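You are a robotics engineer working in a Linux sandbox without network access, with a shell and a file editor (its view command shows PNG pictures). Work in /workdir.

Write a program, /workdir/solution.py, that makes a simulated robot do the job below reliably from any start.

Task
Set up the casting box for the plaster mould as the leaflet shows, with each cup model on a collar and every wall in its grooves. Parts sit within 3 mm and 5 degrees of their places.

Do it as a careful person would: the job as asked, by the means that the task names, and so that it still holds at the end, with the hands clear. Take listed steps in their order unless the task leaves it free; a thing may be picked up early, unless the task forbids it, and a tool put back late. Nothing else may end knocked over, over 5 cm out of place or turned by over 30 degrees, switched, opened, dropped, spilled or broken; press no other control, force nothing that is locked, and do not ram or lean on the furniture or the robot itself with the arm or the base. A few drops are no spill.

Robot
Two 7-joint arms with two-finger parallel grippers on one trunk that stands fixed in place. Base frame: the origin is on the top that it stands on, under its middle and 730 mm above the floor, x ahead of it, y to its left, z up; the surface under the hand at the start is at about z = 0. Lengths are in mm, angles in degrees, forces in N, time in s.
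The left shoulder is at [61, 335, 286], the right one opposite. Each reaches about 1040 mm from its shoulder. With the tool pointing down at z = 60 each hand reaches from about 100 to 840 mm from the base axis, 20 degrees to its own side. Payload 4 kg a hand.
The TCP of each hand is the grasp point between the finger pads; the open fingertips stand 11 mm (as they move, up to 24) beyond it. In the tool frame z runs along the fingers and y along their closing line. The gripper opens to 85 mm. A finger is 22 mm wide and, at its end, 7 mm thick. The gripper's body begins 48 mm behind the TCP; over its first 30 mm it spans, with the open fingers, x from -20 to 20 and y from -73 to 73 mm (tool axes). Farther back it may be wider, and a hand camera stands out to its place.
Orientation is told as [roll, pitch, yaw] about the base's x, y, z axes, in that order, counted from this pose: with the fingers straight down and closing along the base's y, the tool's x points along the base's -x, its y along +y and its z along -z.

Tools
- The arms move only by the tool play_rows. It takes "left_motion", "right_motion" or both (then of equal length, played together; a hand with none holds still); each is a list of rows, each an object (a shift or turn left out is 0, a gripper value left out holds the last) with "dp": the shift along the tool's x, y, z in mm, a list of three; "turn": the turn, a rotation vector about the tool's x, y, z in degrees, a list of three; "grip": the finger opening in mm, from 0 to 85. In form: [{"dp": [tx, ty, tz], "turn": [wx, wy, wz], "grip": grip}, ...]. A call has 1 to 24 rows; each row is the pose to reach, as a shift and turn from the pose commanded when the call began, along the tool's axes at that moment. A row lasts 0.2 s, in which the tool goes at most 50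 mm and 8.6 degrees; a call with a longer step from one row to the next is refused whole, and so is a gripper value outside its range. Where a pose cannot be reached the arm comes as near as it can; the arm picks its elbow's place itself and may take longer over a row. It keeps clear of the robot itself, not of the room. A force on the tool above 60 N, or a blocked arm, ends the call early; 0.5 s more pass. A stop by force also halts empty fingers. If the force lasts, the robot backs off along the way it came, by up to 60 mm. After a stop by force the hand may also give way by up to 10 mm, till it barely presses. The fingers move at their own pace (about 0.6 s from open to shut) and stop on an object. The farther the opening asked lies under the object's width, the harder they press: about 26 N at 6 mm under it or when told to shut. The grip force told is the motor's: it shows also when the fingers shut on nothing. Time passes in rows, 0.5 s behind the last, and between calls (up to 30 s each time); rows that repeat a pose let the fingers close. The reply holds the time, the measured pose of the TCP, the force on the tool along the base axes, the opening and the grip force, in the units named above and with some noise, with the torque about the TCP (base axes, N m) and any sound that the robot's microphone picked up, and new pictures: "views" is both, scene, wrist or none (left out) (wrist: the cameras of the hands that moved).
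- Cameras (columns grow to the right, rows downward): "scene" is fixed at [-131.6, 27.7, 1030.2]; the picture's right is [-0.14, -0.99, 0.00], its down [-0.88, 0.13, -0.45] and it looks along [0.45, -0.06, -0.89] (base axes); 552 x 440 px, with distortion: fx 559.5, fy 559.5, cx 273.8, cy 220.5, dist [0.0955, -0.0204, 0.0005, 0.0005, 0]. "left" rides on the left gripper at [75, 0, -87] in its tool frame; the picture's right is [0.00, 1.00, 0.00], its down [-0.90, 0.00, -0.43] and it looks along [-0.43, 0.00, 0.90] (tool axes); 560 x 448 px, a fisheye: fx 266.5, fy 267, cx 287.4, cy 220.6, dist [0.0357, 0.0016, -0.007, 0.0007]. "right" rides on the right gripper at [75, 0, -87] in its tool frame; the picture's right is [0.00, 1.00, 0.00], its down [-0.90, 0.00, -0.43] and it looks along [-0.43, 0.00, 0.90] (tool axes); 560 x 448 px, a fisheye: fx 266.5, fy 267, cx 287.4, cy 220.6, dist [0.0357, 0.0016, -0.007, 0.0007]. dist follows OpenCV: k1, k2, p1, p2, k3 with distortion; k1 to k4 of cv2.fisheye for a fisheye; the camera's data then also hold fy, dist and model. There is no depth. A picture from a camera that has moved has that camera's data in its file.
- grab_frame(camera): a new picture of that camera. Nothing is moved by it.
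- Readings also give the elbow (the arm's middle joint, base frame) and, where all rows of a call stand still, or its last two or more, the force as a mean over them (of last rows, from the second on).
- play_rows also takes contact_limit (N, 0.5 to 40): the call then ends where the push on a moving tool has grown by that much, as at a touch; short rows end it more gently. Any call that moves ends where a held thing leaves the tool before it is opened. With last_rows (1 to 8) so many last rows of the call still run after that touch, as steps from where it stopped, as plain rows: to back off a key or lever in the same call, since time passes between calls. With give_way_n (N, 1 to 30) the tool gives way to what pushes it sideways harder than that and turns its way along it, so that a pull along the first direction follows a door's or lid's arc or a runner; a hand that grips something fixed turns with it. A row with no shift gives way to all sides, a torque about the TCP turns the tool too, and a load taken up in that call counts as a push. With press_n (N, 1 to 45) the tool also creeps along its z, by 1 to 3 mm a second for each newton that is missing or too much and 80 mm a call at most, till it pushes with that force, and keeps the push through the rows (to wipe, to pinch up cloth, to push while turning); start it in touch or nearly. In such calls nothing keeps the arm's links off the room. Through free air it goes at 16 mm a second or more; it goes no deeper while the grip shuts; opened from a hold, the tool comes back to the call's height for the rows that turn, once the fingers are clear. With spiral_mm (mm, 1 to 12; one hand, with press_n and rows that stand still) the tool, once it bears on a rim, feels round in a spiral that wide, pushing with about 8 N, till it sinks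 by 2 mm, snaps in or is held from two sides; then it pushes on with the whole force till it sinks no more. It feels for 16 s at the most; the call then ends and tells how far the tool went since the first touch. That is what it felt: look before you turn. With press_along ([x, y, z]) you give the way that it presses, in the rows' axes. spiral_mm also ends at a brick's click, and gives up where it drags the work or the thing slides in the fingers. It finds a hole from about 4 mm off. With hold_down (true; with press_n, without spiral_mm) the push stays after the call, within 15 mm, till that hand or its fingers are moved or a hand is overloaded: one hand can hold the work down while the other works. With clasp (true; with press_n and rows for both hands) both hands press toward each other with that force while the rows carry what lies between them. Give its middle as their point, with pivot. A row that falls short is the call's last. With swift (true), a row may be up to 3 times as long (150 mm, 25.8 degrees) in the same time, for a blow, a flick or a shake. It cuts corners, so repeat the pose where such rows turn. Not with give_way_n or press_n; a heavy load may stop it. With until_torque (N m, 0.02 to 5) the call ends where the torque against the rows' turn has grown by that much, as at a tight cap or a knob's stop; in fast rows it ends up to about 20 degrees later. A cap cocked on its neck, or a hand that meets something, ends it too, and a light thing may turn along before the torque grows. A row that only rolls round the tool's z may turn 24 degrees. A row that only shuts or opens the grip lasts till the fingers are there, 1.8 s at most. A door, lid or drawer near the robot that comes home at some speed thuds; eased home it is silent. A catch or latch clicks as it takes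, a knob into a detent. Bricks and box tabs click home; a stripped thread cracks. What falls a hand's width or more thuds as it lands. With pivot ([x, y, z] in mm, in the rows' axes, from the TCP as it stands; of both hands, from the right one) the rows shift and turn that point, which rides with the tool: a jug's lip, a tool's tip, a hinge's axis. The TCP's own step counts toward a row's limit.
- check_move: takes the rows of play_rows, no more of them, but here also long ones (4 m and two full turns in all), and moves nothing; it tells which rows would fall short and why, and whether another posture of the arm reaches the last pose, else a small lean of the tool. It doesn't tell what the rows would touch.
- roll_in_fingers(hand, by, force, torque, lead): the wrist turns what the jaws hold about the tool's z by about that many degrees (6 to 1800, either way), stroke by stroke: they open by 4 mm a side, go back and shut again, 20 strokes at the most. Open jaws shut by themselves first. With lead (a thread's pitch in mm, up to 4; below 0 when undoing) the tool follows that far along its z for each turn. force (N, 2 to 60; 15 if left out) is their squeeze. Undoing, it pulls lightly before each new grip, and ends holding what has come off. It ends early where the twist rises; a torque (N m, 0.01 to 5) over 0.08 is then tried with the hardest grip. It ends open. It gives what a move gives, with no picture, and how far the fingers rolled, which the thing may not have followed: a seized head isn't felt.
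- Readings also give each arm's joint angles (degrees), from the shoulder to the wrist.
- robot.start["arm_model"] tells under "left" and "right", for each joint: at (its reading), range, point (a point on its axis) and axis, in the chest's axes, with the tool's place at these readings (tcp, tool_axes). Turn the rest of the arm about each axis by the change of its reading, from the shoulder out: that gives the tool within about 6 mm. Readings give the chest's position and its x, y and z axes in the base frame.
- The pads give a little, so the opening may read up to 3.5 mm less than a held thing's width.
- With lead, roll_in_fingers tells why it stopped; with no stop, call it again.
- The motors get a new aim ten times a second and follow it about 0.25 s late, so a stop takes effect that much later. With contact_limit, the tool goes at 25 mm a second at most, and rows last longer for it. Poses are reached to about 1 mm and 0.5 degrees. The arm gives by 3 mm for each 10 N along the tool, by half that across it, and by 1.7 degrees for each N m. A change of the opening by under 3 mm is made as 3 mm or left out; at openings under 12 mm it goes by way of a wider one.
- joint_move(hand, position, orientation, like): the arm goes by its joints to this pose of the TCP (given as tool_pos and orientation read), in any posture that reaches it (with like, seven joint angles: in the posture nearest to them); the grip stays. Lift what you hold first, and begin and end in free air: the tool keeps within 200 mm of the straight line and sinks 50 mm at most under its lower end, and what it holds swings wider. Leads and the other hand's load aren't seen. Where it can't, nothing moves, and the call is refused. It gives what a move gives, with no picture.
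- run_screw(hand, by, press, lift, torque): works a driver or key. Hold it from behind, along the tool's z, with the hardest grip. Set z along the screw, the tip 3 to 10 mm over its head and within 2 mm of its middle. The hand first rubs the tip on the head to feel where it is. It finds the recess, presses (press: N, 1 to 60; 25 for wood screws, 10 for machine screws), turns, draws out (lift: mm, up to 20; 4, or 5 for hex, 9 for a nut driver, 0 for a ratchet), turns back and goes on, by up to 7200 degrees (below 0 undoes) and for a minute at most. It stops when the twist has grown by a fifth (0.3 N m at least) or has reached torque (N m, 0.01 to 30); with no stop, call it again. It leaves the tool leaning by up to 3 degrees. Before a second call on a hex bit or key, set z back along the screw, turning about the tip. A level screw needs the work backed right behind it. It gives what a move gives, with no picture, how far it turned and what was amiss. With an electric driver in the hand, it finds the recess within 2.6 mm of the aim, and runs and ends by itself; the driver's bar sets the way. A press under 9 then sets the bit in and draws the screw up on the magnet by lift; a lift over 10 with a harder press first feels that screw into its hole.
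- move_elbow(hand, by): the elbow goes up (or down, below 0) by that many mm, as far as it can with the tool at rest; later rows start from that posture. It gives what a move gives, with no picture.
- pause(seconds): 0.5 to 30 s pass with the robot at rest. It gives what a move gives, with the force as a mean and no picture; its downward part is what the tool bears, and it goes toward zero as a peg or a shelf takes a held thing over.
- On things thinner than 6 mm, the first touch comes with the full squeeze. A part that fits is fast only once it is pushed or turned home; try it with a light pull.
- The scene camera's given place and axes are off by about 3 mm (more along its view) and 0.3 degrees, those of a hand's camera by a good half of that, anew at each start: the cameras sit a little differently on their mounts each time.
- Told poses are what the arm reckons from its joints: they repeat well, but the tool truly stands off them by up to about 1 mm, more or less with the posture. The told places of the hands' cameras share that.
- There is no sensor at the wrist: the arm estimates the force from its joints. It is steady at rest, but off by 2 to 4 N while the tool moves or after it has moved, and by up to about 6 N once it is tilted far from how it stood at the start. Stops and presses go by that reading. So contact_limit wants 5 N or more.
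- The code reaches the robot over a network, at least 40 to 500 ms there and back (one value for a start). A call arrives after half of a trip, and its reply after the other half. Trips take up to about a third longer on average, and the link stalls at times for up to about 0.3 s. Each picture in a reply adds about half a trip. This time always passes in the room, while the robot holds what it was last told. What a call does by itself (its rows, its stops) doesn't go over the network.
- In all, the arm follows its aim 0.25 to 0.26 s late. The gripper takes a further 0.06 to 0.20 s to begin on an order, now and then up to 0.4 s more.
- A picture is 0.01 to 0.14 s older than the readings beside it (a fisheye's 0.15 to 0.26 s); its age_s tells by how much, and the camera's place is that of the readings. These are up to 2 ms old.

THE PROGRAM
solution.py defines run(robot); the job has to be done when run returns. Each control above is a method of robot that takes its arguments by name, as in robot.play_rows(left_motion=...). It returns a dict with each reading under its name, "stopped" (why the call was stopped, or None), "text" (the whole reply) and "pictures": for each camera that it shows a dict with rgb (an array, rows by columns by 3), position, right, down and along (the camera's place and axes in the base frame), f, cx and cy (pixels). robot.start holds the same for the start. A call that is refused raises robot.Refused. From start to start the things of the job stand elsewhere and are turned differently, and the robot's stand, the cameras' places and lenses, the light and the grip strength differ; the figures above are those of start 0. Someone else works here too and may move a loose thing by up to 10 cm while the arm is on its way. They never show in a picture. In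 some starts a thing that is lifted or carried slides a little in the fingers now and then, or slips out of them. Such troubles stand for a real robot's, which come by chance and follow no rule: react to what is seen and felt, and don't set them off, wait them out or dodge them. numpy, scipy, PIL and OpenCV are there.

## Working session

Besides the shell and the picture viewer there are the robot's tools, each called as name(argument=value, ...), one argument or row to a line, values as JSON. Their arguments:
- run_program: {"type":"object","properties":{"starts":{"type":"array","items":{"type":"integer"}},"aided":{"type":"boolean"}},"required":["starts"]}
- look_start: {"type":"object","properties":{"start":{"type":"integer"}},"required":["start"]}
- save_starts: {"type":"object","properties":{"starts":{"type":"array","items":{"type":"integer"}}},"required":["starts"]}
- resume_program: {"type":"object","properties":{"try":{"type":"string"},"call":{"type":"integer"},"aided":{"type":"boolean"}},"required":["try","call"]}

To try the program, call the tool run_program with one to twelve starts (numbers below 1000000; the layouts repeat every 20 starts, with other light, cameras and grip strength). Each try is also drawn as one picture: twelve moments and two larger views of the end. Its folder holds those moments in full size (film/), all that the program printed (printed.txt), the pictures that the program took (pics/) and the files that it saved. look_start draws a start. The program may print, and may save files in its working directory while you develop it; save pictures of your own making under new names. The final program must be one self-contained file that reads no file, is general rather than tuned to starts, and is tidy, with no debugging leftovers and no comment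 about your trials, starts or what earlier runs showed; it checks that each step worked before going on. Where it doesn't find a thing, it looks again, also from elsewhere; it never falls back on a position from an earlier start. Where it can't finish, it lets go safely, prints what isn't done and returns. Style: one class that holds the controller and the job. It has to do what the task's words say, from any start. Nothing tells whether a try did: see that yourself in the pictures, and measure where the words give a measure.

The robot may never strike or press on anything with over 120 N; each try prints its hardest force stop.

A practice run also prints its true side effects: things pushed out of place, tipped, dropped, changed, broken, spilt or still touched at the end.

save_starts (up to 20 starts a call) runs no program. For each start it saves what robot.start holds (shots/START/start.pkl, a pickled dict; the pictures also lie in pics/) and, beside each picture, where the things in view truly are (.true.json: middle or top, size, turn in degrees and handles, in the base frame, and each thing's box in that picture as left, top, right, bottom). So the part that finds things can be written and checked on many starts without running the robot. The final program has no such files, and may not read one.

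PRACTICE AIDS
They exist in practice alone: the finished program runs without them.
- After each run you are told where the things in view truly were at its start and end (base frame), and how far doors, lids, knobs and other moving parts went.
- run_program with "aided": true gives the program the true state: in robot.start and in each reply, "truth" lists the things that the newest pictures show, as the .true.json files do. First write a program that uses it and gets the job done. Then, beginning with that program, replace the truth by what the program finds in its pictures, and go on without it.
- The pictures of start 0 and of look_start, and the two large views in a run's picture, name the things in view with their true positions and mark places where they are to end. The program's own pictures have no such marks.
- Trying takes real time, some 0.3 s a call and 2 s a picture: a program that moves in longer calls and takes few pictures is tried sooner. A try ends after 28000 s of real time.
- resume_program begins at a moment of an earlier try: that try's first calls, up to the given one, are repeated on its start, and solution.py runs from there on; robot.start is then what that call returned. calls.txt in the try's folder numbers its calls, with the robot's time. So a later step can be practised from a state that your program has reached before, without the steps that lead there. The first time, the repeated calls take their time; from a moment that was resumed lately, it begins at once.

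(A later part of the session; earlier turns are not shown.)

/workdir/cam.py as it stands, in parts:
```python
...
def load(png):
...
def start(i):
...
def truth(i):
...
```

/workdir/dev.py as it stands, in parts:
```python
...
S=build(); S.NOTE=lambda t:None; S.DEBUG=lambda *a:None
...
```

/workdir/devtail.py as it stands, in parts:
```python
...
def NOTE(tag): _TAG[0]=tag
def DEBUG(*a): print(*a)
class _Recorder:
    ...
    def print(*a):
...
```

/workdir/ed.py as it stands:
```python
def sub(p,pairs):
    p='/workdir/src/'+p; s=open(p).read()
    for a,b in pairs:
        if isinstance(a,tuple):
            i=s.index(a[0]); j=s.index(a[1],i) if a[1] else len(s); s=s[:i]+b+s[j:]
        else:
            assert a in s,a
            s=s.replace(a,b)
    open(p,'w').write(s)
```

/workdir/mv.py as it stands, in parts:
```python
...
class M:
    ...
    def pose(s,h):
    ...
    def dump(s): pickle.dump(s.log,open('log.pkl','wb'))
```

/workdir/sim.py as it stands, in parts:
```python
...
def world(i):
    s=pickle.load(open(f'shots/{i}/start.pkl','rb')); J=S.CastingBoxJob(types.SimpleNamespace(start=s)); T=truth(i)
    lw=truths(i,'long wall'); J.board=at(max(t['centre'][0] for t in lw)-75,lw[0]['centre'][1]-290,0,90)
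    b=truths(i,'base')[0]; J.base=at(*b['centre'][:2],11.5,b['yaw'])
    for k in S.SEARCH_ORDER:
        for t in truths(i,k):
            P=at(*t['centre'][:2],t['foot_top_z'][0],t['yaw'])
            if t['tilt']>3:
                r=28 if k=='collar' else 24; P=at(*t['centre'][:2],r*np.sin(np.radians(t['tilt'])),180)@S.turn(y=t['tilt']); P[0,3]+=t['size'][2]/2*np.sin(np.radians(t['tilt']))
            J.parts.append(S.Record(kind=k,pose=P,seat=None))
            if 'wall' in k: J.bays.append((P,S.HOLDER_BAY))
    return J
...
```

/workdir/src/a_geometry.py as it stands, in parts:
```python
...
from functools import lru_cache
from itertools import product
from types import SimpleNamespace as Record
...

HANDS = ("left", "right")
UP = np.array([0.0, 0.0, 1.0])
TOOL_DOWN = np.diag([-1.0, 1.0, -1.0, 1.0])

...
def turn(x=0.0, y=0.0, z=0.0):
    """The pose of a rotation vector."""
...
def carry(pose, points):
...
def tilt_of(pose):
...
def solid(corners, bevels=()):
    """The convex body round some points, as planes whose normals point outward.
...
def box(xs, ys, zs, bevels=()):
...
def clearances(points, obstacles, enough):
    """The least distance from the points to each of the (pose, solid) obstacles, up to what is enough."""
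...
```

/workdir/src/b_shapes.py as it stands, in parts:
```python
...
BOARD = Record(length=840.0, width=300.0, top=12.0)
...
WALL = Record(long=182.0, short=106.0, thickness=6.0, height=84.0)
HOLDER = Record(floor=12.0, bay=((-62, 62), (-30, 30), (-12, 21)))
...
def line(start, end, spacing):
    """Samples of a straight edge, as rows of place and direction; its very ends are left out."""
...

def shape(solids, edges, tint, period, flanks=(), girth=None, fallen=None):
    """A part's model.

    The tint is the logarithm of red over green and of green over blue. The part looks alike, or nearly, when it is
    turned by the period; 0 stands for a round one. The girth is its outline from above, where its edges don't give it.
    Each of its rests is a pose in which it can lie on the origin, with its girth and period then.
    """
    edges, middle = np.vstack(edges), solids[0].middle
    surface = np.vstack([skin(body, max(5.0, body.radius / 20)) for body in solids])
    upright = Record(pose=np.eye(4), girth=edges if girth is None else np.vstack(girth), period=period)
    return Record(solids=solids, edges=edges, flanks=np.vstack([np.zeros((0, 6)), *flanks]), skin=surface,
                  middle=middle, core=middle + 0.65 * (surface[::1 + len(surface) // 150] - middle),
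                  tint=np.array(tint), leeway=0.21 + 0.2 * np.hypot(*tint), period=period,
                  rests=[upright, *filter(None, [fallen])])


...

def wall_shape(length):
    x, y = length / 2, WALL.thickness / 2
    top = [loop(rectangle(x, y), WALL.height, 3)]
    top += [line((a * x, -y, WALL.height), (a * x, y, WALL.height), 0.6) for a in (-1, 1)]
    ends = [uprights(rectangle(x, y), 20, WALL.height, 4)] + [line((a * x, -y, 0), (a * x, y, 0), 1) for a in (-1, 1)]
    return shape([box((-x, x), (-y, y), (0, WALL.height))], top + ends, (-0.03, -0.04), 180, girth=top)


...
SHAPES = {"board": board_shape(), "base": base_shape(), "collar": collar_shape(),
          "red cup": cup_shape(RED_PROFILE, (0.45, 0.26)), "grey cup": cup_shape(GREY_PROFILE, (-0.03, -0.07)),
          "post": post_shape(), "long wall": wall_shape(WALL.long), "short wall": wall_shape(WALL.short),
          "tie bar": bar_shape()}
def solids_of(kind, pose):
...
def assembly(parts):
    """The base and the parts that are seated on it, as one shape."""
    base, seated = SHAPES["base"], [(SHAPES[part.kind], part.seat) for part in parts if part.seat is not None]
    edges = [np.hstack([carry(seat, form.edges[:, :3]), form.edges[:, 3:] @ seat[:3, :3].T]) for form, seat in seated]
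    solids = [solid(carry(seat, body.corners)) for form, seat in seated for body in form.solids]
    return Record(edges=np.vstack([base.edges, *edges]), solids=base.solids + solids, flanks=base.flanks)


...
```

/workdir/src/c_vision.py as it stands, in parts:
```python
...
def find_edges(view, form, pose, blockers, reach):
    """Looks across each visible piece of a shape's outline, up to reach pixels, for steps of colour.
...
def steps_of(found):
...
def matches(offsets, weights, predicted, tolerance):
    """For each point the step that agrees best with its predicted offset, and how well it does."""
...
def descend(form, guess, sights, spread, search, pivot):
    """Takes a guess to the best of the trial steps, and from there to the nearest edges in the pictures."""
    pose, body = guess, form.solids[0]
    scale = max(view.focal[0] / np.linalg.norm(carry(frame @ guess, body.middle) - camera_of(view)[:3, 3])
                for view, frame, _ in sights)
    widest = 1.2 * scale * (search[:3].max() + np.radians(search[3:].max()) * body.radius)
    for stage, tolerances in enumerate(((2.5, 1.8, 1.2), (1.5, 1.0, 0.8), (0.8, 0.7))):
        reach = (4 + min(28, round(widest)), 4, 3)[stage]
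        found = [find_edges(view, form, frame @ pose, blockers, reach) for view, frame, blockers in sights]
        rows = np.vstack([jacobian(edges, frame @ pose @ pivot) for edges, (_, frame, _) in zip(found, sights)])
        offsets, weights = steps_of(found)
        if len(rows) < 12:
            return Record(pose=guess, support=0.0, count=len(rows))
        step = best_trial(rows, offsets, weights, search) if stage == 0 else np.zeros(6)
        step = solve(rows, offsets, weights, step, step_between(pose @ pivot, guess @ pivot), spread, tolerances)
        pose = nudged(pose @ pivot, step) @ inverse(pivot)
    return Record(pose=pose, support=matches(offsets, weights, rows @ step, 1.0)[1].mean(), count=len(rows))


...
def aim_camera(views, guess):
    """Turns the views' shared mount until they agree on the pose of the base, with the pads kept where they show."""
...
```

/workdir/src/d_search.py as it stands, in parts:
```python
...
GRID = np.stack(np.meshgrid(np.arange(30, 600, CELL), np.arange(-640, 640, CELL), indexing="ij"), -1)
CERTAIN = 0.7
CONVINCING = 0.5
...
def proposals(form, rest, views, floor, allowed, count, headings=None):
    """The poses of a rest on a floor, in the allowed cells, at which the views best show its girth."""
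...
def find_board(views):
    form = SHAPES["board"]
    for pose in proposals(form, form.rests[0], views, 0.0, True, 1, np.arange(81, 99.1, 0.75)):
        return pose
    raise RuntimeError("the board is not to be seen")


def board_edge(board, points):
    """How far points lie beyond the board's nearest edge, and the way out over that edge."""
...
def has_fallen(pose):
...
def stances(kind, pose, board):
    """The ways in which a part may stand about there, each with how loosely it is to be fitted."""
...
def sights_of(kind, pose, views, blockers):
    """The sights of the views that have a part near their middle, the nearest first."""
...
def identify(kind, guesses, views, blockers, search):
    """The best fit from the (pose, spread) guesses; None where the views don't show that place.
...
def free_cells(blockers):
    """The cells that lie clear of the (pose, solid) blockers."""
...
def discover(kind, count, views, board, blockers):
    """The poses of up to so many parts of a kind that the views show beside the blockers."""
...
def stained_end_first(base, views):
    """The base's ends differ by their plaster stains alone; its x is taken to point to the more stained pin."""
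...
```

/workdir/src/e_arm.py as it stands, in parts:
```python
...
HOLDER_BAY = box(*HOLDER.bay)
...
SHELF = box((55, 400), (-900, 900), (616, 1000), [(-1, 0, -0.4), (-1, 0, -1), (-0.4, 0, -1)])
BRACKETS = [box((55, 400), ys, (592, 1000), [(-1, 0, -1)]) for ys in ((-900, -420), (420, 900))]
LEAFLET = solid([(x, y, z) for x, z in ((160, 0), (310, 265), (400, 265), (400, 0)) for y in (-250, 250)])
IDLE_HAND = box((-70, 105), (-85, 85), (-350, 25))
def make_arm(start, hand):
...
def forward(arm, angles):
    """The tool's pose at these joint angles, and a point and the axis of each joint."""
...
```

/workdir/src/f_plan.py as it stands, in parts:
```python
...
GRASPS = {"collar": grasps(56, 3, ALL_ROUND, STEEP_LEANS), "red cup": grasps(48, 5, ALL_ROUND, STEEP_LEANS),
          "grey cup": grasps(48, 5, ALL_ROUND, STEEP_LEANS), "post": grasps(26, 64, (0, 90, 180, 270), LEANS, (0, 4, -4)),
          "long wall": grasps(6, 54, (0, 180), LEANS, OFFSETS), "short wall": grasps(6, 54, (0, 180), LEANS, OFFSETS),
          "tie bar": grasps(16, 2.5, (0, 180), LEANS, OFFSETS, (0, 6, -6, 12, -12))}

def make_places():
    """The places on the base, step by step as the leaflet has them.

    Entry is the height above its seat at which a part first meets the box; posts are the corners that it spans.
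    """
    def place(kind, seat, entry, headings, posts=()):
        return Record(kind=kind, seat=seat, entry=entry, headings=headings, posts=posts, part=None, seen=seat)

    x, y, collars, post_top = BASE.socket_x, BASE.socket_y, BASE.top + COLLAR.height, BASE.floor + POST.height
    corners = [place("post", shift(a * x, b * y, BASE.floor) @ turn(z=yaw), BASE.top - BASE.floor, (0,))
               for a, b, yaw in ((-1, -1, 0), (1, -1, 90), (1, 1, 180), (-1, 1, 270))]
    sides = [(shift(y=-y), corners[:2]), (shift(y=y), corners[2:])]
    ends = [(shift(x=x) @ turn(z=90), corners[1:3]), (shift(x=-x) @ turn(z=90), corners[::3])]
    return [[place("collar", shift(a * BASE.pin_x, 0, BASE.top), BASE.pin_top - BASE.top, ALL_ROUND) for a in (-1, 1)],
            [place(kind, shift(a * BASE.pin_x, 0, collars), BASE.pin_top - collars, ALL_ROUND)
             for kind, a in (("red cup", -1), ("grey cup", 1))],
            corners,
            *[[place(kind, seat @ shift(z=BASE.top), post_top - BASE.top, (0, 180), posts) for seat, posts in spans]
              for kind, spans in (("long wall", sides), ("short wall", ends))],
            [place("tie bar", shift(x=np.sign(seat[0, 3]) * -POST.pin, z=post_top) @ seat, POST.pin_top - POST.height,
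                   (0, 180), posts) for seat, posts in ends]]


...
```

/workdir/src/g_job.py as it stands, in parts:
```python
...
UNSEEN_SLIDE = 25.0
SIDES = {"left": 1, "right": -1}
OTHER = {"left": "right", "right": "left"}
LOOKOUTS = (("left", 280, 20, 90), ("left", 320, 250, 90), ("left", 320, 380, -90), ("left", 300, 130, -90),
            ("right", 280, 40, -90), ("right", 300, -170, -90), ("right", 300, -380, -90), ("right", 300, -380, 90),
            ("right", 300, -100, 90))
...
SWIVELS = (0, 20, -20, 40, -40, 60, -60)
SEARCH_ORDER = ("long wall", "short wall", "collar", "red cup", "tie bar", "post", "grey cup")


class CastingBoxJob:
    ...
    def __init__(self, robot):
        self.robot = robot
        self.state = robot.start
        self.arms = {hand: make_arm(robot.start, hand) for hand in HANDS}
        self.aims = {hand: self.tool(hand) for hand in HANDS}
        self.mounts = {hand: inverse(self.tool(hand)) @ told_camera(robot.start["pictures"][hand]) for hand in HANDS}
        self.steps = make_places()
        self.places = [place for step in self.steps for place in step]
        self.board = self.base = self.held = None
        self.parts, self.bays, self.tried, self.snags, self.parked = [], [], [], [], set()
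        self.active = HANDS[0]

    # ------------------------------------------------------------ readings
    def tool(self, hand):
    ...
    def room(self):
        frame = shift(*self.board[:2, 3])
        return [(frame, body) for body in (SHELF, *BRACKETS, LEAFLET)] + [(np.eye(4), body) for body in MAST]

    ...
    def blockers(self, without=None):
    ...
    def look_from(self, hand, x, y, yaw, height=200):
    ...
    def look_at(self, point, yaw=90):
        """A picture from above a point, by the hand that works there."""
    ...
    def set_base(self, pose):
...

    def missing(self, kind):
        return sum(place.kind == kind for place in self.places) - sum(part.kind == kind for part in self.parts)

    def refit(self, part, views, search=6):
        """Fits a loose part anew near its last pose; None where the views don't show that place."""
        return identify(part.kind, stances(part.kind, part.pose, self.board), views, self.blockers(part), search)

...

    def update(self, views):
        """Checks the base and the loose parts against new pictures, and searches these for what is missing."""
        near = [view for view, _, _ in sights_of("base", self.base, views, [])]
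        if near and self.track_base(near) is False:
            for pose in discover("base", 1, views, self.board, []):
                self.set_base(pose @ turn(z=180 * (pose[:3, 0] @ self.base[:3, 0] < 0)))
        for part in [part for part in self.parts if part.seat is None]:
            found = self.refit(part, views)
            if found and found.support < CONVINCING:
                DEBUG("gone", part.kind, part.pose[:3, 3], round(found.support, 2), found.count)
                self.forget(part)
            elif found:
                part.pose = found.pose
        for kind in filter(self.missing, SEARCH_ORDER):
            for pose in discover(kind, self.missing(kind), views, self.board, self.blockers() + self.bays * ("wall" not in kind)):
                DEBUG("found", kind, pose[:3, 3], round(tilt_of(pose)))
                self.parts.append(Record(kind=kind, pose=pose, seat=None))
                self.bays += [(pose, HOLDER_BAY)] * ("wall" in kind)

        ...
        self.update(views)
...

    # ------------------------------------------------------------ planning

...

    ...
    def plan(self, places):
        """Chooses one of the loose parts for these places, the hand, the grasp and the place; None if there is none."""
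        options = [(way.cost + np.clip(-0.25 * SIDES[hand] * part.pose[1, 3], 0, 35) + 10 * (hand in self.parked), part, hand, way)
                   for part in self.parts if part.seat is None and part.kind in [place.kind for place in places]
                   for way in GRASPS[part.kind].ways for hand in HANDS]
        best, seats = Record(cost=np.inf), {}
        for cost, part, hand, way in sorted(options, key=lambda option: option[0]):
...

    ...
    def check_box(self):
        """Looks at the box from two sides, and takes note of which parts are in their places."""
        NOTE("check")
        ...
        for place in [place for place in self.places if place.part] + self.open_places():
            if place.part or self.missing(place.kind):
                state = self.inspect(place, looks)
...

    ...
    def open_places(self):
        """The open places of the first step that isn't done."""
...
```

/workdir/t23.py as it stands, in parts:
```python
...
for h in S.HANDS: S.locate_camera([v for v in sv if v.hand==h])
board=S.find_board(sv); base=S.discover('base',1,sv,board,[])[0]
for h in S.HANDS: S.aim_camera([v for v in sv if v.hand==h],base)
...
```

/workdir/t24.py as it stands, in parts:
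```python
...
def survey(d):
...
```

```bash
cd /workdir && python show.py 027_start2 129 134 | cut -c1-330; cat > t28.py <<'E'
# single-view supports of true poses
from dev import *
from sim import world
import collections
R=collections.defaultdict(list)
for f in sorted(glob.glob('cache/02[3-7]*.pkl'))[::2]:
    sv,board,base=pickle.load(open(f,'rb')); i=int(f.split('start')[1][:-4])%20
    W=world(i); bl0=S.solids_of('base',base)
    for p in W.parts:
        bl=bl0+[s for q in W.parts if q is not p for s in S.solids_of(q.kind,q.pose)]
        for v in sv:
            if np.linalg.norm(v.tool[:2,3]-p.pose[:2,3])<260:
                r=S.identify(p.kind,S.stances(p.kind,p.pose,board),[v],bl,3)
                if r and r.count>60: R[p.kind].append((round(r.support,2),r.count,f[6:-4],p.pose[:2,3].round().tolist(),v.n))
for k,a in R.items(): a.sort(); print(k,len(a),np.percentile([x[0] for x in a],[2,10,50]).round(2),a[:4])
E
timeout 500 python t28.py
```

```text
129 approach grey cup play_ r 401.6 [320.3, 136.2, 166.9] [0.0, -25.0, -89.9] F [-0.5, -1.7, 0.1] g 85.3 [65, 55, -2, 48, 11, 99, 22]  
130 approach grey cup joint r 408.5 [341.1, 25.5, 414.9] [-78.0, 48.3, -142.2] F [-1.8, -1.2, 4.1] g 85.3 [-3, 29, -21, 101, -67, 88, 87]  
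131 approach grey cup joint r 409.7 [290.4, 40.2, 406.2] [-80.8, 46.2, -140.1] F [-1.4, -2.3, 3.2] g 85.3 [-5, 30, -29, 106, -66, 84, 88]  
132 approach grey cup joint r 414.1 [423.8, -367.9, 191.4] [3.1, 74.2, -73.4] F [-1.8, -1.8, 2.5] g 85.3 [-38, 55, -2, 85, -38, 103, 155]  the right forearm leant on something, up to 65 N stopped (right hand): the arm was blocked (forearm on something outside); the commanded pose is now the measured one
133 approach grey cup joint r 418.4 [290.2, 40.3, 406.7] [-80.9, 46.1, -140.4] F [-0.9, -2.1, 3.8] g 85.3 [-4, 30, -28, 107, -66, 85, 88]  the right forearm leant on something, up to 11 N
134 search joint r 431.1 [290.2, 40.7, 180.1] [0.1, -0.1, 90.2] F [-0.4, -1.3, -0.2] g 85.3 [59, 24, 2, 99, -1, 55, -146]  
long wall 57 [0.62 0.69 0.81] [(np.float64(0.61), 96, '026_start62', [435.0, 355.0], 10), (np.float64(0.62), 175, '026_start62', [375.0, 355.0], 10), (np.float64(0.66), 95, '026_start53', [435.0, 355.0], 10), (np.float64(0.67), 129, '026_start64', [428.0, 319.0], 8)]
short wall 52 [0.74 0.81 0.87] [(np.float64(0.72), 149, '026_start64', [308.0, 319.0], 8), (np.float64(0.74), 104, '023_start35', [205.0, 355.0], 12), (np.float64(0.78), 149, '024_start52', [308.0, 301.0], 9), (np.float64(0.8), 104, '024_start35', [205.0, 355.0], 12)]
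collar 87 [0.79 0.81 0.86] [(np.float64(0.79), 108, '027_start0', [281.0, -218.0], 23), (np.float64(0.79), 135, '025_start10', [226.0, -251.0], 22), (np.float64(0.79), 135, '026_start70', [226.0, -251.0], 22), (np.float64(0.8), 62, '027_start0', [155.0, -293.0], 21)]
red cup 32 [0.72 0.73 0.82] [(np.float64(0.72), 103, '027_start0', [283.0, -420.0], 25), (np.float64(0.72), 107, '023_start44', [257.0, -280.0], 22), (np.float64(0.73), 107, '026_start64', [257.0, -280.0], 21), (np.float64(0.73), 132, '023_start48', [179.0, -273.0], 22)]
tie bar 96 [0.76 0.83 0.88] [(np.float64(0.76), 90, '026_start62', [465.0, 175.0], 12), (np.float64(0.76), 123, '024_start35', [415.0, 175.0], 12), (np.float64(0.76), 220, '023_start35', [415.0, 175.0], 14), (np.float64(0.76), 220, '024_start35', [415.0, 175.0], 14)]
post 150 [0.6  0.62 0.72] [(np.float64(0.54), 212, '027_start0', [350.0, -230.0], 27), (np.float64(0.58), 209, '026_start53', [435.0, -215.0], 27), (np.float64(0.59), 210, '025_start10', [435.0, -180.0], 20), (np.float64(0.6), 119, '023_start48', [435.0, -265.0], 26)]
grey cup 30 [0.57 0.65 0.73] [(np.float64(0.54), 96, '025_start10', [332.0, -374.0], 22), (np.float64(0.6), 97, '026_start70', [332.0, -374.0], 22), (np.float64(0.61), 105, '025_start10', [332.0, -374.0], 24), (np.float64(0.65), 113, '023_start48', [423.0, -360.0], 22)]
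```

```bash
cd /workdir && python - <<'E'
from dev import *
s=pickle.load(open('shots/2/start.pkl','rb')); arm=S.make_arm(s,'right')
T,P,A=S.forward(arm,np.array([-38, 55, -2, 85, -38, 103, 155.])); print(P, T[:3,3], S.carry(T,(0,0,-200)))
print(truth(2)[-3:])
E
python - <<'E'
import cv2,glob
ims=[cv2.imread(f) for f in sorted(glob.glob('/workdir/runs/027_start2/film/*.png'))[:2]]+[cv2.imread('/workdir/shots/2/pics/000_right.png')[:440,:552]]
import numpy as np
print([i.shape for i in ims]); cv2.imwrite('/workdir/view/a.png',np.hstack([cv2.resize(i,(552,440)) for i in ims]))
E
```

```text
[[  59.8  -330.    157.6 ]
 [  56.51 -334.27  285.9 ]
 [ 188.39 -445.32  406.59]
 [ 328.08 -546.36  527.46]
 [ 441.83 -618.04  368.09]
 [ 497.93 -656.99  287.08]
 [ 461.03 -501.71  236.24]] [ 429.64 -370.11  193.11] [ 473.89 -555.43  253.94]
[{'name': 'tie bar', 'centre': [465.0, 175.0, 19.0], 'size': [147.0, 23.0, 13.0], 'yaw': -92.0, 'tilt': 0, 'foot_top_z': [12.0, 25.0], 'box': [375, 194, 446, 210]}, {'name': 'tie bar', 'centre': [486.0, -87.0, 19.0], 'size': [147.0, 23.0, 13.0], 'yaw': -99.0, 'tilt': 0, 'foot_top_z': [12.0, 25.0], 'box': [234, 203, 313, 224]}, {'name': 'wall holder', 'centre': [345.0, 355.0, 28.0], 'size': [120.0, 226.0, 32.0], 'yaw': -90.0, 'tilt': 0, 'foot_top_z': [12.0, 44.0], 'box': [449, 77, 542, 204]}]
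[(400, 640, 3), (400, 640, 3), (440, 552, 3)]
```

View /workdir/view/a.png

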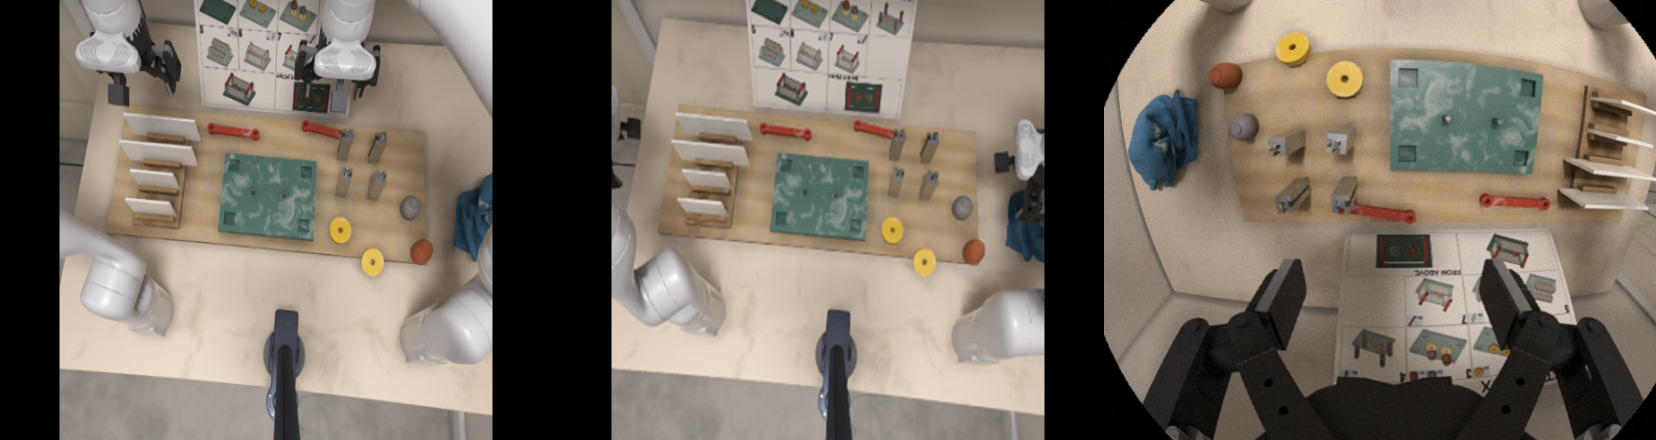

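```bash
cd /workdir && sed -n 262,299p src/g_job.py; sed -n 150,200p src/d_search.py
```

```text
        for kind in filter(self.missing, SEARCH_ORDER):
            for pose in discover(kind, self.missing(kind), views, self.board, self.blockers() + self.bays * ("wall" not in kind)):
                DEBUG("found", kind, pose[:3, 3], round(tilt_of(pose)))
                self.parts.append(Record(kind=kind, pose=pose, seat=None))
                self.bays += [(pose, HOLDER_BAY)] * ("wall" in kind)

    def survey(self):
        """Calibrates the cameras, and finds the board, the base and the parts."""
        NOTE("survey")
        self.board = find_board([self.glance(hand) for hand in HANDS])
        views = [self.look_from(*lookout) for lookout in LOOKOUTS]
        by_camera = [[view for view in views if view.mount is self.mounts[hand]] for hand in HANDS]
        for own in by_camera:
            locate_camera(own)
        self.board = find_board(views)
        bases = discover("base", 1, views, self.board, [])
        if not bases:
            raise RuntimeError("the base is not to be seen")
        for own in by_camera:
            aim_camera(own, bases[0])
        self.base = stained_end_first(bases[0], views)
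        self.board = fit(SHAPES["board"], self.board, [sight(view, self.blockers()) for view in views],
                         (5, 5, 0.1, 0.02, 0.02, 1), (4, 4, 0, 0, 0, 0)).pose
        DEBUG("board", self.board[:3, 3], yaw_of(self.board), "base", self.base[:3, 3], yaw_of(self.base))
        self.update(views)

    def search(self, spots):
        """Looks at spots from two sides. While a part is missing, it looks at the box and from all lookouts, too."""
        NOTE("search")
        views = [self.look_at(spot, yaw) for spot in spots for yaw in (90, -90)]
        self.update(views)
        if any(map(self.missing, SEARCH_ORDER)) or not self.open_places():
            self.check_box()
        for lookout in sorted(LOOKOUTS, key=lambda lookout: np.linalg.norm(lookout[1:3] - spots[0][:2])):
            if any(map(self.missing, SEARCH_ORDER)):
                views.append(self.look_from(*lookout))
                self.update(views)

        best.support = 0.0
    return best if best.count >= 30 else None


def free_cells(blockers):
    """The cells that lie clear of the (pose, solid) blockers."""
    free = np.ones(GRID.shape[:2], np.uint8)
    for pose, body in blockers:
        cells = (carry(pose, body.corners)[:, :2] - GRID[0, 0]) / CELL
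        cv2.fillConvexPoly(free, cv2.convexHull(cells[:, ::-1].round().astype(np.int32)), 0)
    return cv2.erode(free, np.ones((3, 3), np.uint8)) > 0


def discover(kind, count, views, board, blockers):
    """The poses of up to so many parts of a kind that the views show beside the blockers."""
    beyond = board_edge(board, GRID)[0]
    allowed = free_cells(blockers) & (GRID[..., 0] < board[0, 3] + BOARD.width / 2)
    floors = [(BOARD.top + HOLDER.floor * ("wall" in kind), beyond < 15)]
    if kind != "base" and "wall" not in kind:
        floors.append((0.0, beyond >= 15))
    form, poses = SHAPES[kind], []
    for rest, needed in zip(form.rests, (CONVINCING, CERTAIN)):
        fits = [identify(kind, stances(kind, pose, board), views, blockers, 6) for floor, cells in floors
                if len(poses) < count for pose in proposals(form, rest, views, floor, allowed & cells, count + 2)]
        for found in sorted(filter(None, fits), key=lambda found: -found.support):
            others = [body for pose in poses for body in solids_of(kind, pose)]
            apart = (clearances(carry(found.pose, form.core), others, 1) > 0).all()
            if found.tinted and found.support > needed and apart:
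                poses.append(found.pose)
    return poses[:count]


def stained_end_first(base, views):
    """The base's ends differ by their plaster stains alone; its x is taken to point to the more stained pin."""
    rings = [np.vstack([circle(radius, BASE.top, 40, side * BASE.pin_x)[:, :3] for radius in (16, 22, 28)])
             for side in (-1, 1)]
    points = carry(base, np.vstack(rings))
    paleness = np.ones(len(points))
    for view, _, blockers in sights_of("base", base, views, []):
        pixels, seen = project(view, points)
        seen &= unblocked(view, points, blockers, 2)
        paleness[seen] = np.minimum(paleness, sample(view.tints, pixels[None])[0, :, 0])[seen]
    rear, front = np.minimum(paleness, 0).reshape(2, -1).mean(axis=1)
    DEBUG("stains", rear, front)
    return base if front > rear else base @ turn(z=180)
```

```bash
cd /workdir && python - <<'E'
from ed import sub
sub('d_search.py',[(("def discover(","def stained_end_first"),'''def discover(kind, count, views, board, blockers, fallen=False):
    """The good fits of a kind of part, upright or fallen, that the views show beside the blockers; the best first."""
    form, beyond = SHAPES[kind], board_edge(board, GRID)[0]
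    allowed = free_cells(blockers) & (GRID[..., 0] < board[0, 3] + BOARD.width / 2)
    floors = [(BOARD.top + HOLDER.floor * ("wall" in kind), beyond < 15)]
    if kind != "base" and "wall" not in kind:
        floors.append((0.0, beyond >= 15))
    rest, needed = (form.fallen, CERTAIN) if fallen else (form.upright, CONVINCING)
    fits = [identify(kind, stances(kind, pose, board), views, blockers, 6) for floor, cells in floors if rest
            for pose in proposals(form, rest, views, floor, allowed & cells, count + 3)]
    return sorted((found for found in fits if found and found.tinted and found.support > needed),
                  key=lambda found: -found.support)


'''),("form.rests[0]","form.upright")])
sub('b_shapes.py',[("def shape(solids, edges, tint, period, flanks=(), girth=None, fallen=None):","def shape(solids, edges, tint, period, flanks=(), girth=None, fallen=None, handicap=0.0):"),
(('''    Each of its rests is''','''    """
    edges, middle'''),'''    Upright and fallen are its rests: poses on the origin, each with its girth and period. The handicap is taken off
    the support of an outline so plain that other things bear out much of it.
'''),
('''period=period,
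                  rests=[upright, *filter(None, [fallen])])''','''period=period, upright=upright,
                  fallen=fallen, handicap=handicap)'''),
('''top + ends, (-0.03, -0.04), 180, girth=top)''','''top + ends, (-0.03, -0.04), 180, girth=top, handicap=0.12)'''),
('''solids=base.solids + solids, flanks=base.flanks)''','''solids=base.solids + solids, flanks=base.flanks, handicap=0.0)''')])
sub('c_vision.py',[('''    return Record(pose=pose, support=matches(offsets, weights, rows @ step, 1.0)[1].mean(), count=len(rows))''',
'''    support = matches(offsets, weights, rows @ step, 1.0)[1].mean() - form.handicap
    return Record(pose=pose, support=support, count=len(rows))''')])
sub('e_arm.py',[('''LEAFLET = solid(''','''UPRIGHTS = [box((130, 400), ys, (0, 1000)) for ys in ((-900, -730), (490, 900))]
LEAFLET = solid(''')])
sub('g_job.py',[("(SHELF, *BRACKETS, LEAFLET)","(SHELF, *BRACKETS, *UPRIGHTS, LEAFLET)"),
('SEARCH_ORDER = ("long wall", "short wall", "collar", "red cup", "tie bar", "post", "grey cup")\n',''),
('''            for pose in discover("base", 1, views, self.board, []):
                self.set_base(pose @ turn(z=180 * (pose[:3, 0] @ self.base[:3, 0] < 0)))
''','''            for found in discover("base", 1, views, self.board, [])[:1]:
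                self.set_base(found.pose @ turn(z=180 * (found.pose[:3, 0] @ self.base[:3, 0] < 0)))
'''),
(("        for kind in filter(self.missing, SEARCH_ORDER):\n","    def survey"),'''        while self.take_in(views, fallen=False) or self.take_in(views, fallen=True):
            pass

'''),
('''    def update(self, views):''','''    def take_in(self, views, fallen):
        """Adds the missing parts that the views show best, and tells whether there were any."""
        def taken(kind):
            return self.blockers() + self.bays * ("wall" not in kind)

        known = len(self.parts)
        fits = [(kind, found) for kind, count in self.missing().items()
                for found in discover(kind, count, views, self.board, taken(kind), fallen)]
        for kind, found in sorted(fits, key=lambda pair: -pair[1].support):
            if kind in self.missing() and clearances(carry(found.pose, SHAPES[kind].core), taken(kind), 1).min() > 0:
                DEBUG("found", kind, found.pose[:3, 3], round(tilt_of(found.pose)), round(found.support, 2))
                self.parts.append(Record(kind=kind, pose=found.pose, seat=None))
                self.bays += [(found.pose, HOLDER_BAY)] * ("wall" in kind)
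        return len(self.parts) > known

    def update(self, views):'''),
(("    def missing(self, kind):","    def refit"),'''    def missing(self):
        """How many parts of each kind are yet to be found."""
        return Counter(place.kind for place in self.places) - Counter(part.kind for part in self.parts)

'''),
("aim_camera(own, bases[0])","aim_camera(own, bases[0].pose)"),("stained_end_first(bases[0], views)","stained_end_first(bases[0].pose, views)"),
('''        self.update(views)

    def search''','''        self.update(views)
        if self.missing():
            self.search([self.base[:3, 3]])

    def search'''),
(('''        """Looks at spots from two sides.''','''    # ------------------------------------------------------------ planning'''),
'''        """Looks at spots from two sides. While a part is missing, it looks at the box and from new lookouts, too."""
        NOTE("search")
        views = [self.look_at(spot, yaw) for spot in spots for yaw in (90, -90)]
        self.update(views)
        if self.missing() or not self.open_places():
            self.check_box()
        aside = next(self.detours)
        for hand, x, y, yaw in sorted(LOOKOUTS, key=lambda lookout: np.linalg.norm(lookout[1:3] - spots[0][:2])):
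            if self.missing():
                views.append(self.look_from(hand, x, y + aside, yaw))
                self.update(views)

'''),
("        self.active = HANDS[0]\n","        self.active, self.detours = HANDS[0], cycle((-45, 45, 0))\n"),
("if place.part or self.missing(place.kind):","if place.part or place.kind in self.missing():"),
(("        options = [(way.cost","        best, seats"),'''        options = [(reluctance(hand, part, way) + 10 * (hand in self.parked), part, hand, way)
                   for part in self.parts if part.seat is None and part.kind in [place.kind for place in places]
                   for way in GRASPS[part.kind].ways for hand in HANDS]
'''),
('''SIDES = {"left": 1, "right": -1}\n''',''),
])
sub('a_geometry.py',[("from itertools import product","from itertools import cycle, product"),('''HANDS = ("left", "right")\n''','''HANDS = ("left", "right")\nSIDES = {"left": 1, "right": -1}\n''')])
sub('f_plan.py',[('''def make_places():''','''def reluctance(hand, part, way):
    """What speaks against a grasp at first sight: its own cost, a reach across, and a slant to get at a fallen part."""
    slant = tilt_of(way.tool) - tilt_of(part.pose @ way.tool)
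    return way.cost + np.clip(-0.25 * SIDES[hand] * part.pose[1, 3], 0, 35) + 1.5 * max(0, slant) * has_fallen(part.pose)


def make_places():''')])
E
grep -n "SEARCH_ORDER\|\.missing(" src/*.py; sed -i 's/S.SEARCH_ORDER/S.GRASPS/' sim.py; sed -i "s/S.discover('base',1,sv,board,\[\])\[0\]/S.discover('base',1,sv,board,[])[0].pose/" t24.py t23.py
cat > t29.py <<'E'
# the whole survey's update on cached views against the truth
from dev import *
from sim import world
import time
for f in sorted(glob.glob('cache/*.pkl'))[::-1][int(sys.argv[1])::2]:
    sv,board,base=pickle.load(open(f,'rb')); i=int(f.split('start')[1][:-4])%20
    W=world(i); J=world(i); J.parts=[]; J.bays=[]; J.board=board; J.base=base; log=[]; S.DEBUG=lambda *a: log.append(a) if a[0]=='found' else None
    fl=[]; _d=S.discover
    def disc(kind,*a):
        r=_d(kind,*a)
        for x in r:
            if min(np.linalg.norm(x.pose[:2,3]-p.pose[:2,3]) for p in W.parts if p.kind==kind)>7: fl.append((round(float(x.support),2),kind,x.pose[:2,3].round().tolist()))
        return r
    S.discover=disc; t=time.time(); J.update(sv); S.discover=_d
    bad=[(p.kind,p.pose[:3,3].round().tolist()) for p in J.parts if min(np.linalg.norm(q.pose[:2,3]-p.pose[:2,3]) for q in W.parts if q.kind==p.kind)>7]
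    print(f[6:-4],round(time.time()-t),dict(J.missing()),'BAD' if bad else '',bad or '','weakest',min((float(a[4]),a[1]) for a in log),'false',sorted(fl)[::-1][:2],flush=True)
E
python - <<'E'
import pickle
L=pickle.load(open('/workdir/runs/027_start2/log.pkl','rb')); import os; os.makedirs('/tmp/027_start2',exist_ok=True); pickle.dump(L[:28],open('/tmp/027_start2/log.pkl','wb'))
E
python - <<'E'
from t24 import *
V,sv,board,base=survey('/tmp/027_start2')
for v in sv: v.levels={}; v.l=None; v.field=None
pickle.dump((sv,board,base),open('cache/027_start2.pkl','wb'))
E
export OMP_NUM_THREADS=1 OPENBLAS_NUM_THREADS=1; (timeout 500 python t29.py 0 > /tmp/a0 2>&1 &); timeout 500 python t29.py 1 > /tmp/a1 2>&1; sleep 10; cat /tmp/a0 /tmp/a1
```

```text
src/g_job.py:254:        fits = [(kind, found) for kind, count in self.missing().items()
src/g_job.py:257:            if kind in self.missing() and clearances(carry(found.pose, SHAPES[kind].core), taken(kind), 1).min() > 0:
src/g_job.py:298:        if self.missing():
src/g_job.py:306:        if self.missing() or not self.open_places():
src/g_job.py:310:            if self.missing():
src/g_job.py:568:            if place.part or place.kind in self.missing():
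027_start3 20 {}   weakest (0.63, 'grey cup') false [(0.65, 'short wall', [323.0, 158.0]), (0.59, 'short wall', [323.0, 234.0])]
027_start0 20 {}   weakest (0.61, 'grey cup') false [(0.58, 'short wall', [435.0, 217.0]), (0.53, 'tie bar', [464.0, 60.0])]
026_start70 20 {}   weakest (0.66, 'post') false [(0.63, 'short wall', [435.0, 267.0]), (0.58, 'short wall', [375.0, 267.0])]
026_start64 20 {}   weakest (0.58, 'long wall') false []
026_start62 23 {}   weakest (0.6, 'long wall') false [(0.58, 'short wall', [436.0, 394.0])]
026_start53 23 {}   weakest (0.6, 'post') false [(0.6, 'short wall', [436.0, 394.0])]
025_start10 29 {}   weakest (0.61, 'long wall') false [(0.56, 'short wall', [436.0, 267.0]), (0.55, 'short wall', [376.0, 267.0])]
024_start56 32 {}   weakest (0.64, 'long wall') false [(0.55, 'short wall', [435.0, 167.0]), (0.54, 'short wall', [375.0, 167.0])]
024_start52 34 {}   weakest (0.63, 'long wall') false [(0.58, 'short wall', [368.0, 264.0]), (0.54, 'tie bar', [449.0, -54.0])]
024_start35 27 {}   weakest (0.65, 'long wall') false [(0.63, 'short wall', [326.0, 317.0]), (0.63, 'long wall', [325.0, 345.0])]
023_start48 27 {}   weakest (0.61, 'post') false [(0.58, 'short wall', [435.0, 266.0]), (0.57, 'short wall', [377.0, 266.0])]
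023_start44 29 {}   weakest (0.63, 'long wall') false [(0.54, 'short wall', [368.0, 281.0]), (0.52, 'tie bar', [457.0, 124.0])]
023_start35 28 {}   weakest (0.64, 'long wall') false [(0.64, 'short wall', [326.0, 316.0]), (0.64, 'long wall', [325.0, 345.0])]
022_start31 25 {}   weakest (0.65, 'grey cup') false [(0.58, 'short wall', [375.0, 267.0]), (0.55, 'short wall', [375.0, 343.0])]
018_start31 26 {}   weakest (0.64, 'long wall') false [(0.56, 'short wall', [375.0, 267.0]), (0.53, 'short wall', [375.0, 343.0])]
015_start31 28 {}   weakest (0.65, 'grey cup') false [(0.58, 'short wall', [375.0, 266.0]), (0.53, 'short wall', [376.0, 343.0])]
015_start26 35 {}   weakest (0.51, 'short wall') false [(0.65, 'short wall', [326.0, 317.0]), (0.63, 'short wall', [325.0, 394.0])]
014_start6 35 {}   weakest (0.63, 'long wall') false [(0.63, 'short wall', [325.0, 317.0]), (0.61, 'short wall', [325.0, 393.0])]
027_start2 22 {}   weakest (0.64, 'long wall') false [(0.54, 'short wall', [314.0, 375.0])]
026_start78 20 {}   weakest (0.56, 'long wall') false [(0.54, 'tie bar', [447.0, -45.0]), (0.52, 'short wall', [370.0, 281.0])]
026_start67 20 {}   weakest (0.58, 'tie bar') false [(0.52, 'short wall', [435.0, 217.0])]
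026_start63 20 {}   weakest (0.7, 'grey cup') false [(0.66, 'short wall', [324.0, 159.0]), (0.59, 'short wall', [384.0, 159.0])]
026_start61 26 {}   weakest (0.67, 'grey cup') false [(0.58, 'short wall', [435.0, 218.0]), (0.51, 'tie bar', [464.0, 60.0])]
025_start7 40 {}   weakest (0.66, 'post') false []
024_start59 31 {}   weakest (0.61, 'post') false [(0.57, 'short wall', [375.0, 267.0]), (0.51, 'tie bar', [448.0, -73.0])]
024_start53 29 {}   weakest (0.62, 'post') false [(0.58, 'short wall', [435.0, 394.0])]
024_start46 32 {}   weakest (0.63, 'grey cup') false [(0.68, 'short wall', [326.0, 318.0]), (0.62, 'short wall', [326.0, 394.0])]
023_start49 28 {}   weakest (0.64, 'long wall') false [(0.57, 'short wall', [375.0, 267.0]), (0.53, 'tie bar', [463.0, -27.0])]
023_start45 27 {}   weakest (0.66, 'long wall') false [(0.57, 'short wall', [374.0, 267.0]), (0.53, 'short wall', [374.0, 342.0])]
023_start41 29 {}   weakest (0.69, 'grey cup') false [(0.61, 'short wall', [435.0, 217.0])]
022_start35 25 {}   weakest (0.65, 'long wall') false [(0.66, 'short wall', [325.0, 394.0]), (0.65, 'long wall', [325.0, 345.0])]
018_start35 29 {}   weakest (0.65, 'long wall') false [(0.65, 'short wall', [325.0, 317.0]), (0.65, 'long wall', [325.0, 345.0])]
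015_start37 30 {}   weakest (0.66, 'grey cup') false [(0.64, 'short wall', [436.0, 254.0]), (0.5, 'tie bar', [463.0, -40.0])]
015_start3 28 {}   weakest (0.64, 'grey cup') false [(0.65, 'short wall', [324.0, 158.0]), (0.57, 'short wall', [384.0, 159.0])]
015_start21 32 {}   weakest (0.66, 'grey cup') false [(0.53, 'short wall', [375.0, 217.0]), (0.52, 'short wall', [434.0, 217.0])]
```

```bash
cd /workdir && tail -n 5 /tmp/a0 | cut -c1-60; cat > t30.py <<'E'
from dev import *
from sim import world
import copy
def ends(kind,pose,sights):
    f=S.SHAPES[kind]; x=f.edges[:,0].max(); out=[]
    for a in (-1,1):
        m=S.Record(solids=f.solids,flanks=f.flanks,edges=S.line((a*x,-3,84),(a*x,3,84),0.6))
        r=[S.find_edges(v,m,fr@pose,bl,3) for v,fr,bl in sights]; o,w=S.steps_of(r)
        out.append((round(float(S.matches(o,w,np.zeros(len(o)),1.0)[1].mean()),2) if len(o) else 9,len(o)))
    return out
T=[];F=[]
for f in sorted(glob.glob('cache/*.pkl'))[int(sys.argv[1])::2]:
    sv,board,base=pickle.load(open(f,'rb')); i=int(f.split('start')[1][:-4])%20
    W=world(i); bl=S.solids_of('base',base)
    for kind in ('long wall','short wall'):
        for x in S.discover(kind,4,sv,board,bl):
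            d=min(np.linalg.norm(x.pose[:2,3]-p.pose[:2,3]) for p in W.parts if p.kind==kind)
            e=ends(kind,x.pose,S.sights_of(kind,x.pose,sv,bl))
            (T if d<4 else F).append((min(e),round(float(x.support),2),kind[:2],f[6:-4],x.pose[:2,3].round().tolist(),round(d)))
print('true',len(T)); [print(' ',t) for t in sorted(T)[:6]]
print('false',len(F)); [print(' ',t) for t in sorted(F)[::-1][:8]]
E
export OMP_NUM_THREADS=1 OPENBLAS_NUM_THREADS=1; (timeout 500 python t30.py 0 > /tmp/a0 2>&1 &); timeout 500 python t30.py 1 > /tmp/a1 2>&1; sleep 15; cat /tmp/a0 /tmp/a1
```

```text
022_start31 25 {}   weakest (0.65, 'grey cup') false [(0.58,
018_start31 26 {}   weakest (0.64, 'long wall') false [(0.56
015_start31 28 {}   weakest (0.65, 'grey cup') false [(0.58,
015_start26 35 {}   weakest (0.51, 'short wall') false [(0.6
014_start6 35 {}   weakest (0.63, 'long wall') false [(0.63,
true 79
  ((0.09, 10), 0.69, 'lo', '026_start78', [370.0, 319.0], 1)
  ((0.14, 10), 0.56, 'lo', '026_start78', [430.0, 320.0], 2)
  ((0.23, 10), 0.73, 'lo', '024_start46', [325.0, 356.0], 1)
  ((0.32, 10), 0.74, 'lo', '018_start35', [325.0, 356.0], 1)
  ((0.37, 10), 0.66, 'sh', '024_start46', [205.0, 355.0], 0)
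  ((0.38, 10), 0.67, 'lo', '015_start37', [377.0, 292.0], 1)
false 65
  ((0.9, 20), 0.64, 'sh', '015_start37', [436.0, 254.0], 125)
  ((0.56, 20), 0.56, 'sh', '023_start49', [435.0, 267.0], 126)
  ((0.56, 20), 0.54, 'sh', '024_start59', [436.0, 267.0], 126)
  ((0.23, 20), 0.51, 'sh', '015_start37', [376.0, 330.0], 71)
  ((0.19, 30), 0.51, 'lo', '014_start3', [326.0, 178.0], 19)
  ((0.17, 30), 0.53, 'lo', '015_start3', [326.0, 178.0], 19)
  ((0.16, 20), 0.61, 'sh', '023_start41', [435.0, 217.0], 126)
  ((0.16, 20), 0.61, 'lo', '024_start46', [325.0, 344.0], 11)
true 79
  ((0.19, 10), 0.63, 'lo', '023_start44', [429.0, 320.0], 1)
  ((0.28, 10), 0.69, 'lo', '014_start6', [325.0, 355.0], 0)
  ((0.33, 10), 0.63, 'sh', '014_start6', [205.0, 355.0], 0)
  ((0.36, 13), 0.58, 'lo', '026_start64', [428.0, 319.0], 1)
  ((0.37, 10), 0.72, 'lo', '015_start26', [326.0, 355.0], 1)
  ((0.38, 20), 0.7, 'sh', '026_start62', [315.0, 355.0], 0)
false 70
  ((0.95, 30), 0.63, 'sh', '026_start70', [435.0, 267.0], 126)
  ((0.88, 20), 0.59, 'sh', '022_start31', [435.0, 267.0], 126)
  ((0.88, 20), 0.58, 'sh', '023_start48', [435.0, 266.0], 126)
  ((0.82, 20), 0.56, 'sh', '025_start10', [436.0, 267.0], 127)
  ((0.81, 30), 0.61, 'sh', '024_start52', [428.0, 265.0], 125)
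  ((0.66, 20), 0.55, 'sh', '018_start31', [435.0, 267.0], 125)
  ((0.37, 20), 0.61, 'lo', '013_start3', [323.0, 178.0], 19)
  ((0.25, 30), 0.55, 'sh', '027_start3', [323.0, 218.0], 62)
```

```bash
cd /workdir && python - <<'E'
from ed import sub
sub('b_shapes.py',[("def wall_shape(length):","def wall_shape(length, handicap):"),
('''    return shape([box((-x, x), (-y, y), (0, WALL.height))], top + ends, (-0.03, -0.04), 180, girth=top, handicap=0.12)''',
'''    return shape([box((-x, x), (-y, y), (0, WALL.height))], top + ends, (-0.03, -0.04), 180, girth=top,
                 handicap=handicap)'''),
("wall_shape(WALL.long)","wall_shape(WALL.long, 0.1)"),("wall_shape(WALL.short)","wall_shape(WALL.short, 0.18)")])
E
cat > t30.py <<'E'
from dev import *
from sim import world
S.CONVINCING=0.3
M=[]
for f in sorted(glob.glob('cache/*.pkl'))[int(sys.argv[1])::2]:
    sv,board,base=pickle.load(open(f,'rb')); i=int(f.split('start')[1][:-4])%20
    W=world(i); bl=S.solids_of('base',base)
    C=[(k,x) for k in ('long wall','short wall') for x in S.discover(k,2,sv,board,bl)]
    for p in W.parts:
        if 'wall' in p.kind:
            on=[(k,x) for k,x in C if abs(x.pose[0,3]-p.pose[0,3])<10 and abs(x.pose[1,3]-p.pose[1,3])<120]
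            good=lambda k,x: k==p.kind and np.linalg.norm(x.pose[:2,3]-p.pose[:2,3])<5
            t=max([x.support for k,x in on if good(k,x)],default=0); fa=max([(x.support,k[:2],round(x.pose[1,3]-p.pose[1,3])) for k,x in on if not good(k,x)],default=(0,'',0))
            M.append((round(float(t-fa[0]),2),round(float(t),2),round(float(fa[0]),2),*fa[1:],p.kind[:2],f[6:-4],round(p.pose[0,3])))
[print(m) for m in sorted(M)[:9]]
E
export OMP_NUM_THREADS=1 OPENBLAS_NUM_THREADS=1; (timeout 500 python t30.py 0 > /tmp/a0 2>&1 &); timeout 500 python t30.py 1 > /tmp/a1 2>&1; sleep 15; cat /tmp/a0; echo; cat /tmp/a1
```

```text
(0.0, 0.0, 0.0, '', 0, 'lo', '027_start2', 435)
(0.0, 0.0, 0.0, '', 0, 'sh', '024_start46', 205)
(0.09, 0.76, 0.67, 'lo', -10, 'lo', '018_start35', 325)
(0.11, 0.77, 0.67, 'lo', -10, 'lo', '022_start35', 325)
(0.12, 0.71, 0.58, 'sh', -37, 'lo', '015_start37', 437)
(0.13, 0.75, 0.63, 'lo', -11, 'lo', '024_start46', 325)
(0.16, 0.68, 0.52, 'sh', 39, 'lo', '024_start53', 435)
(0.16, 0.74, 0.58, 'sh', -38, 'lo', '014_start3', 324)
(0.17, 0.77, 0.59, 'sh', -39, 'lo', '015_start3', 324)

(0.0, 0.0, 0.0, '', 0, 'sh', '014_start6', 205)
(0.0, 0.0, 0.0, '', 0, 'sh', '015_start26', 205)
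(0.09, 0.74, 0.65, 'lo', -10, 'lo', '024_start35', 325)
(0.09, 0.76, 0.66, 'lo', -10, 'lo', '023_start35', 325)
(0.11, 0.71, 0.6, 'lo', -11, 'lo', '014_start6', 325)
(0.11, 0.74, 0.62, 'lo', -11, 'lo', '015_start26', 325)
(0.12, 0.69, 0.57, 'sh', -38, 'lo', '026_start70', 435)
(0.13, 0.61, 0.48, 'lo', 38, 'sh', '024_start56', 315)
(0.13, 0.63, 0.5, 'sh', -38, 'lo', '025_start10', 435)
```

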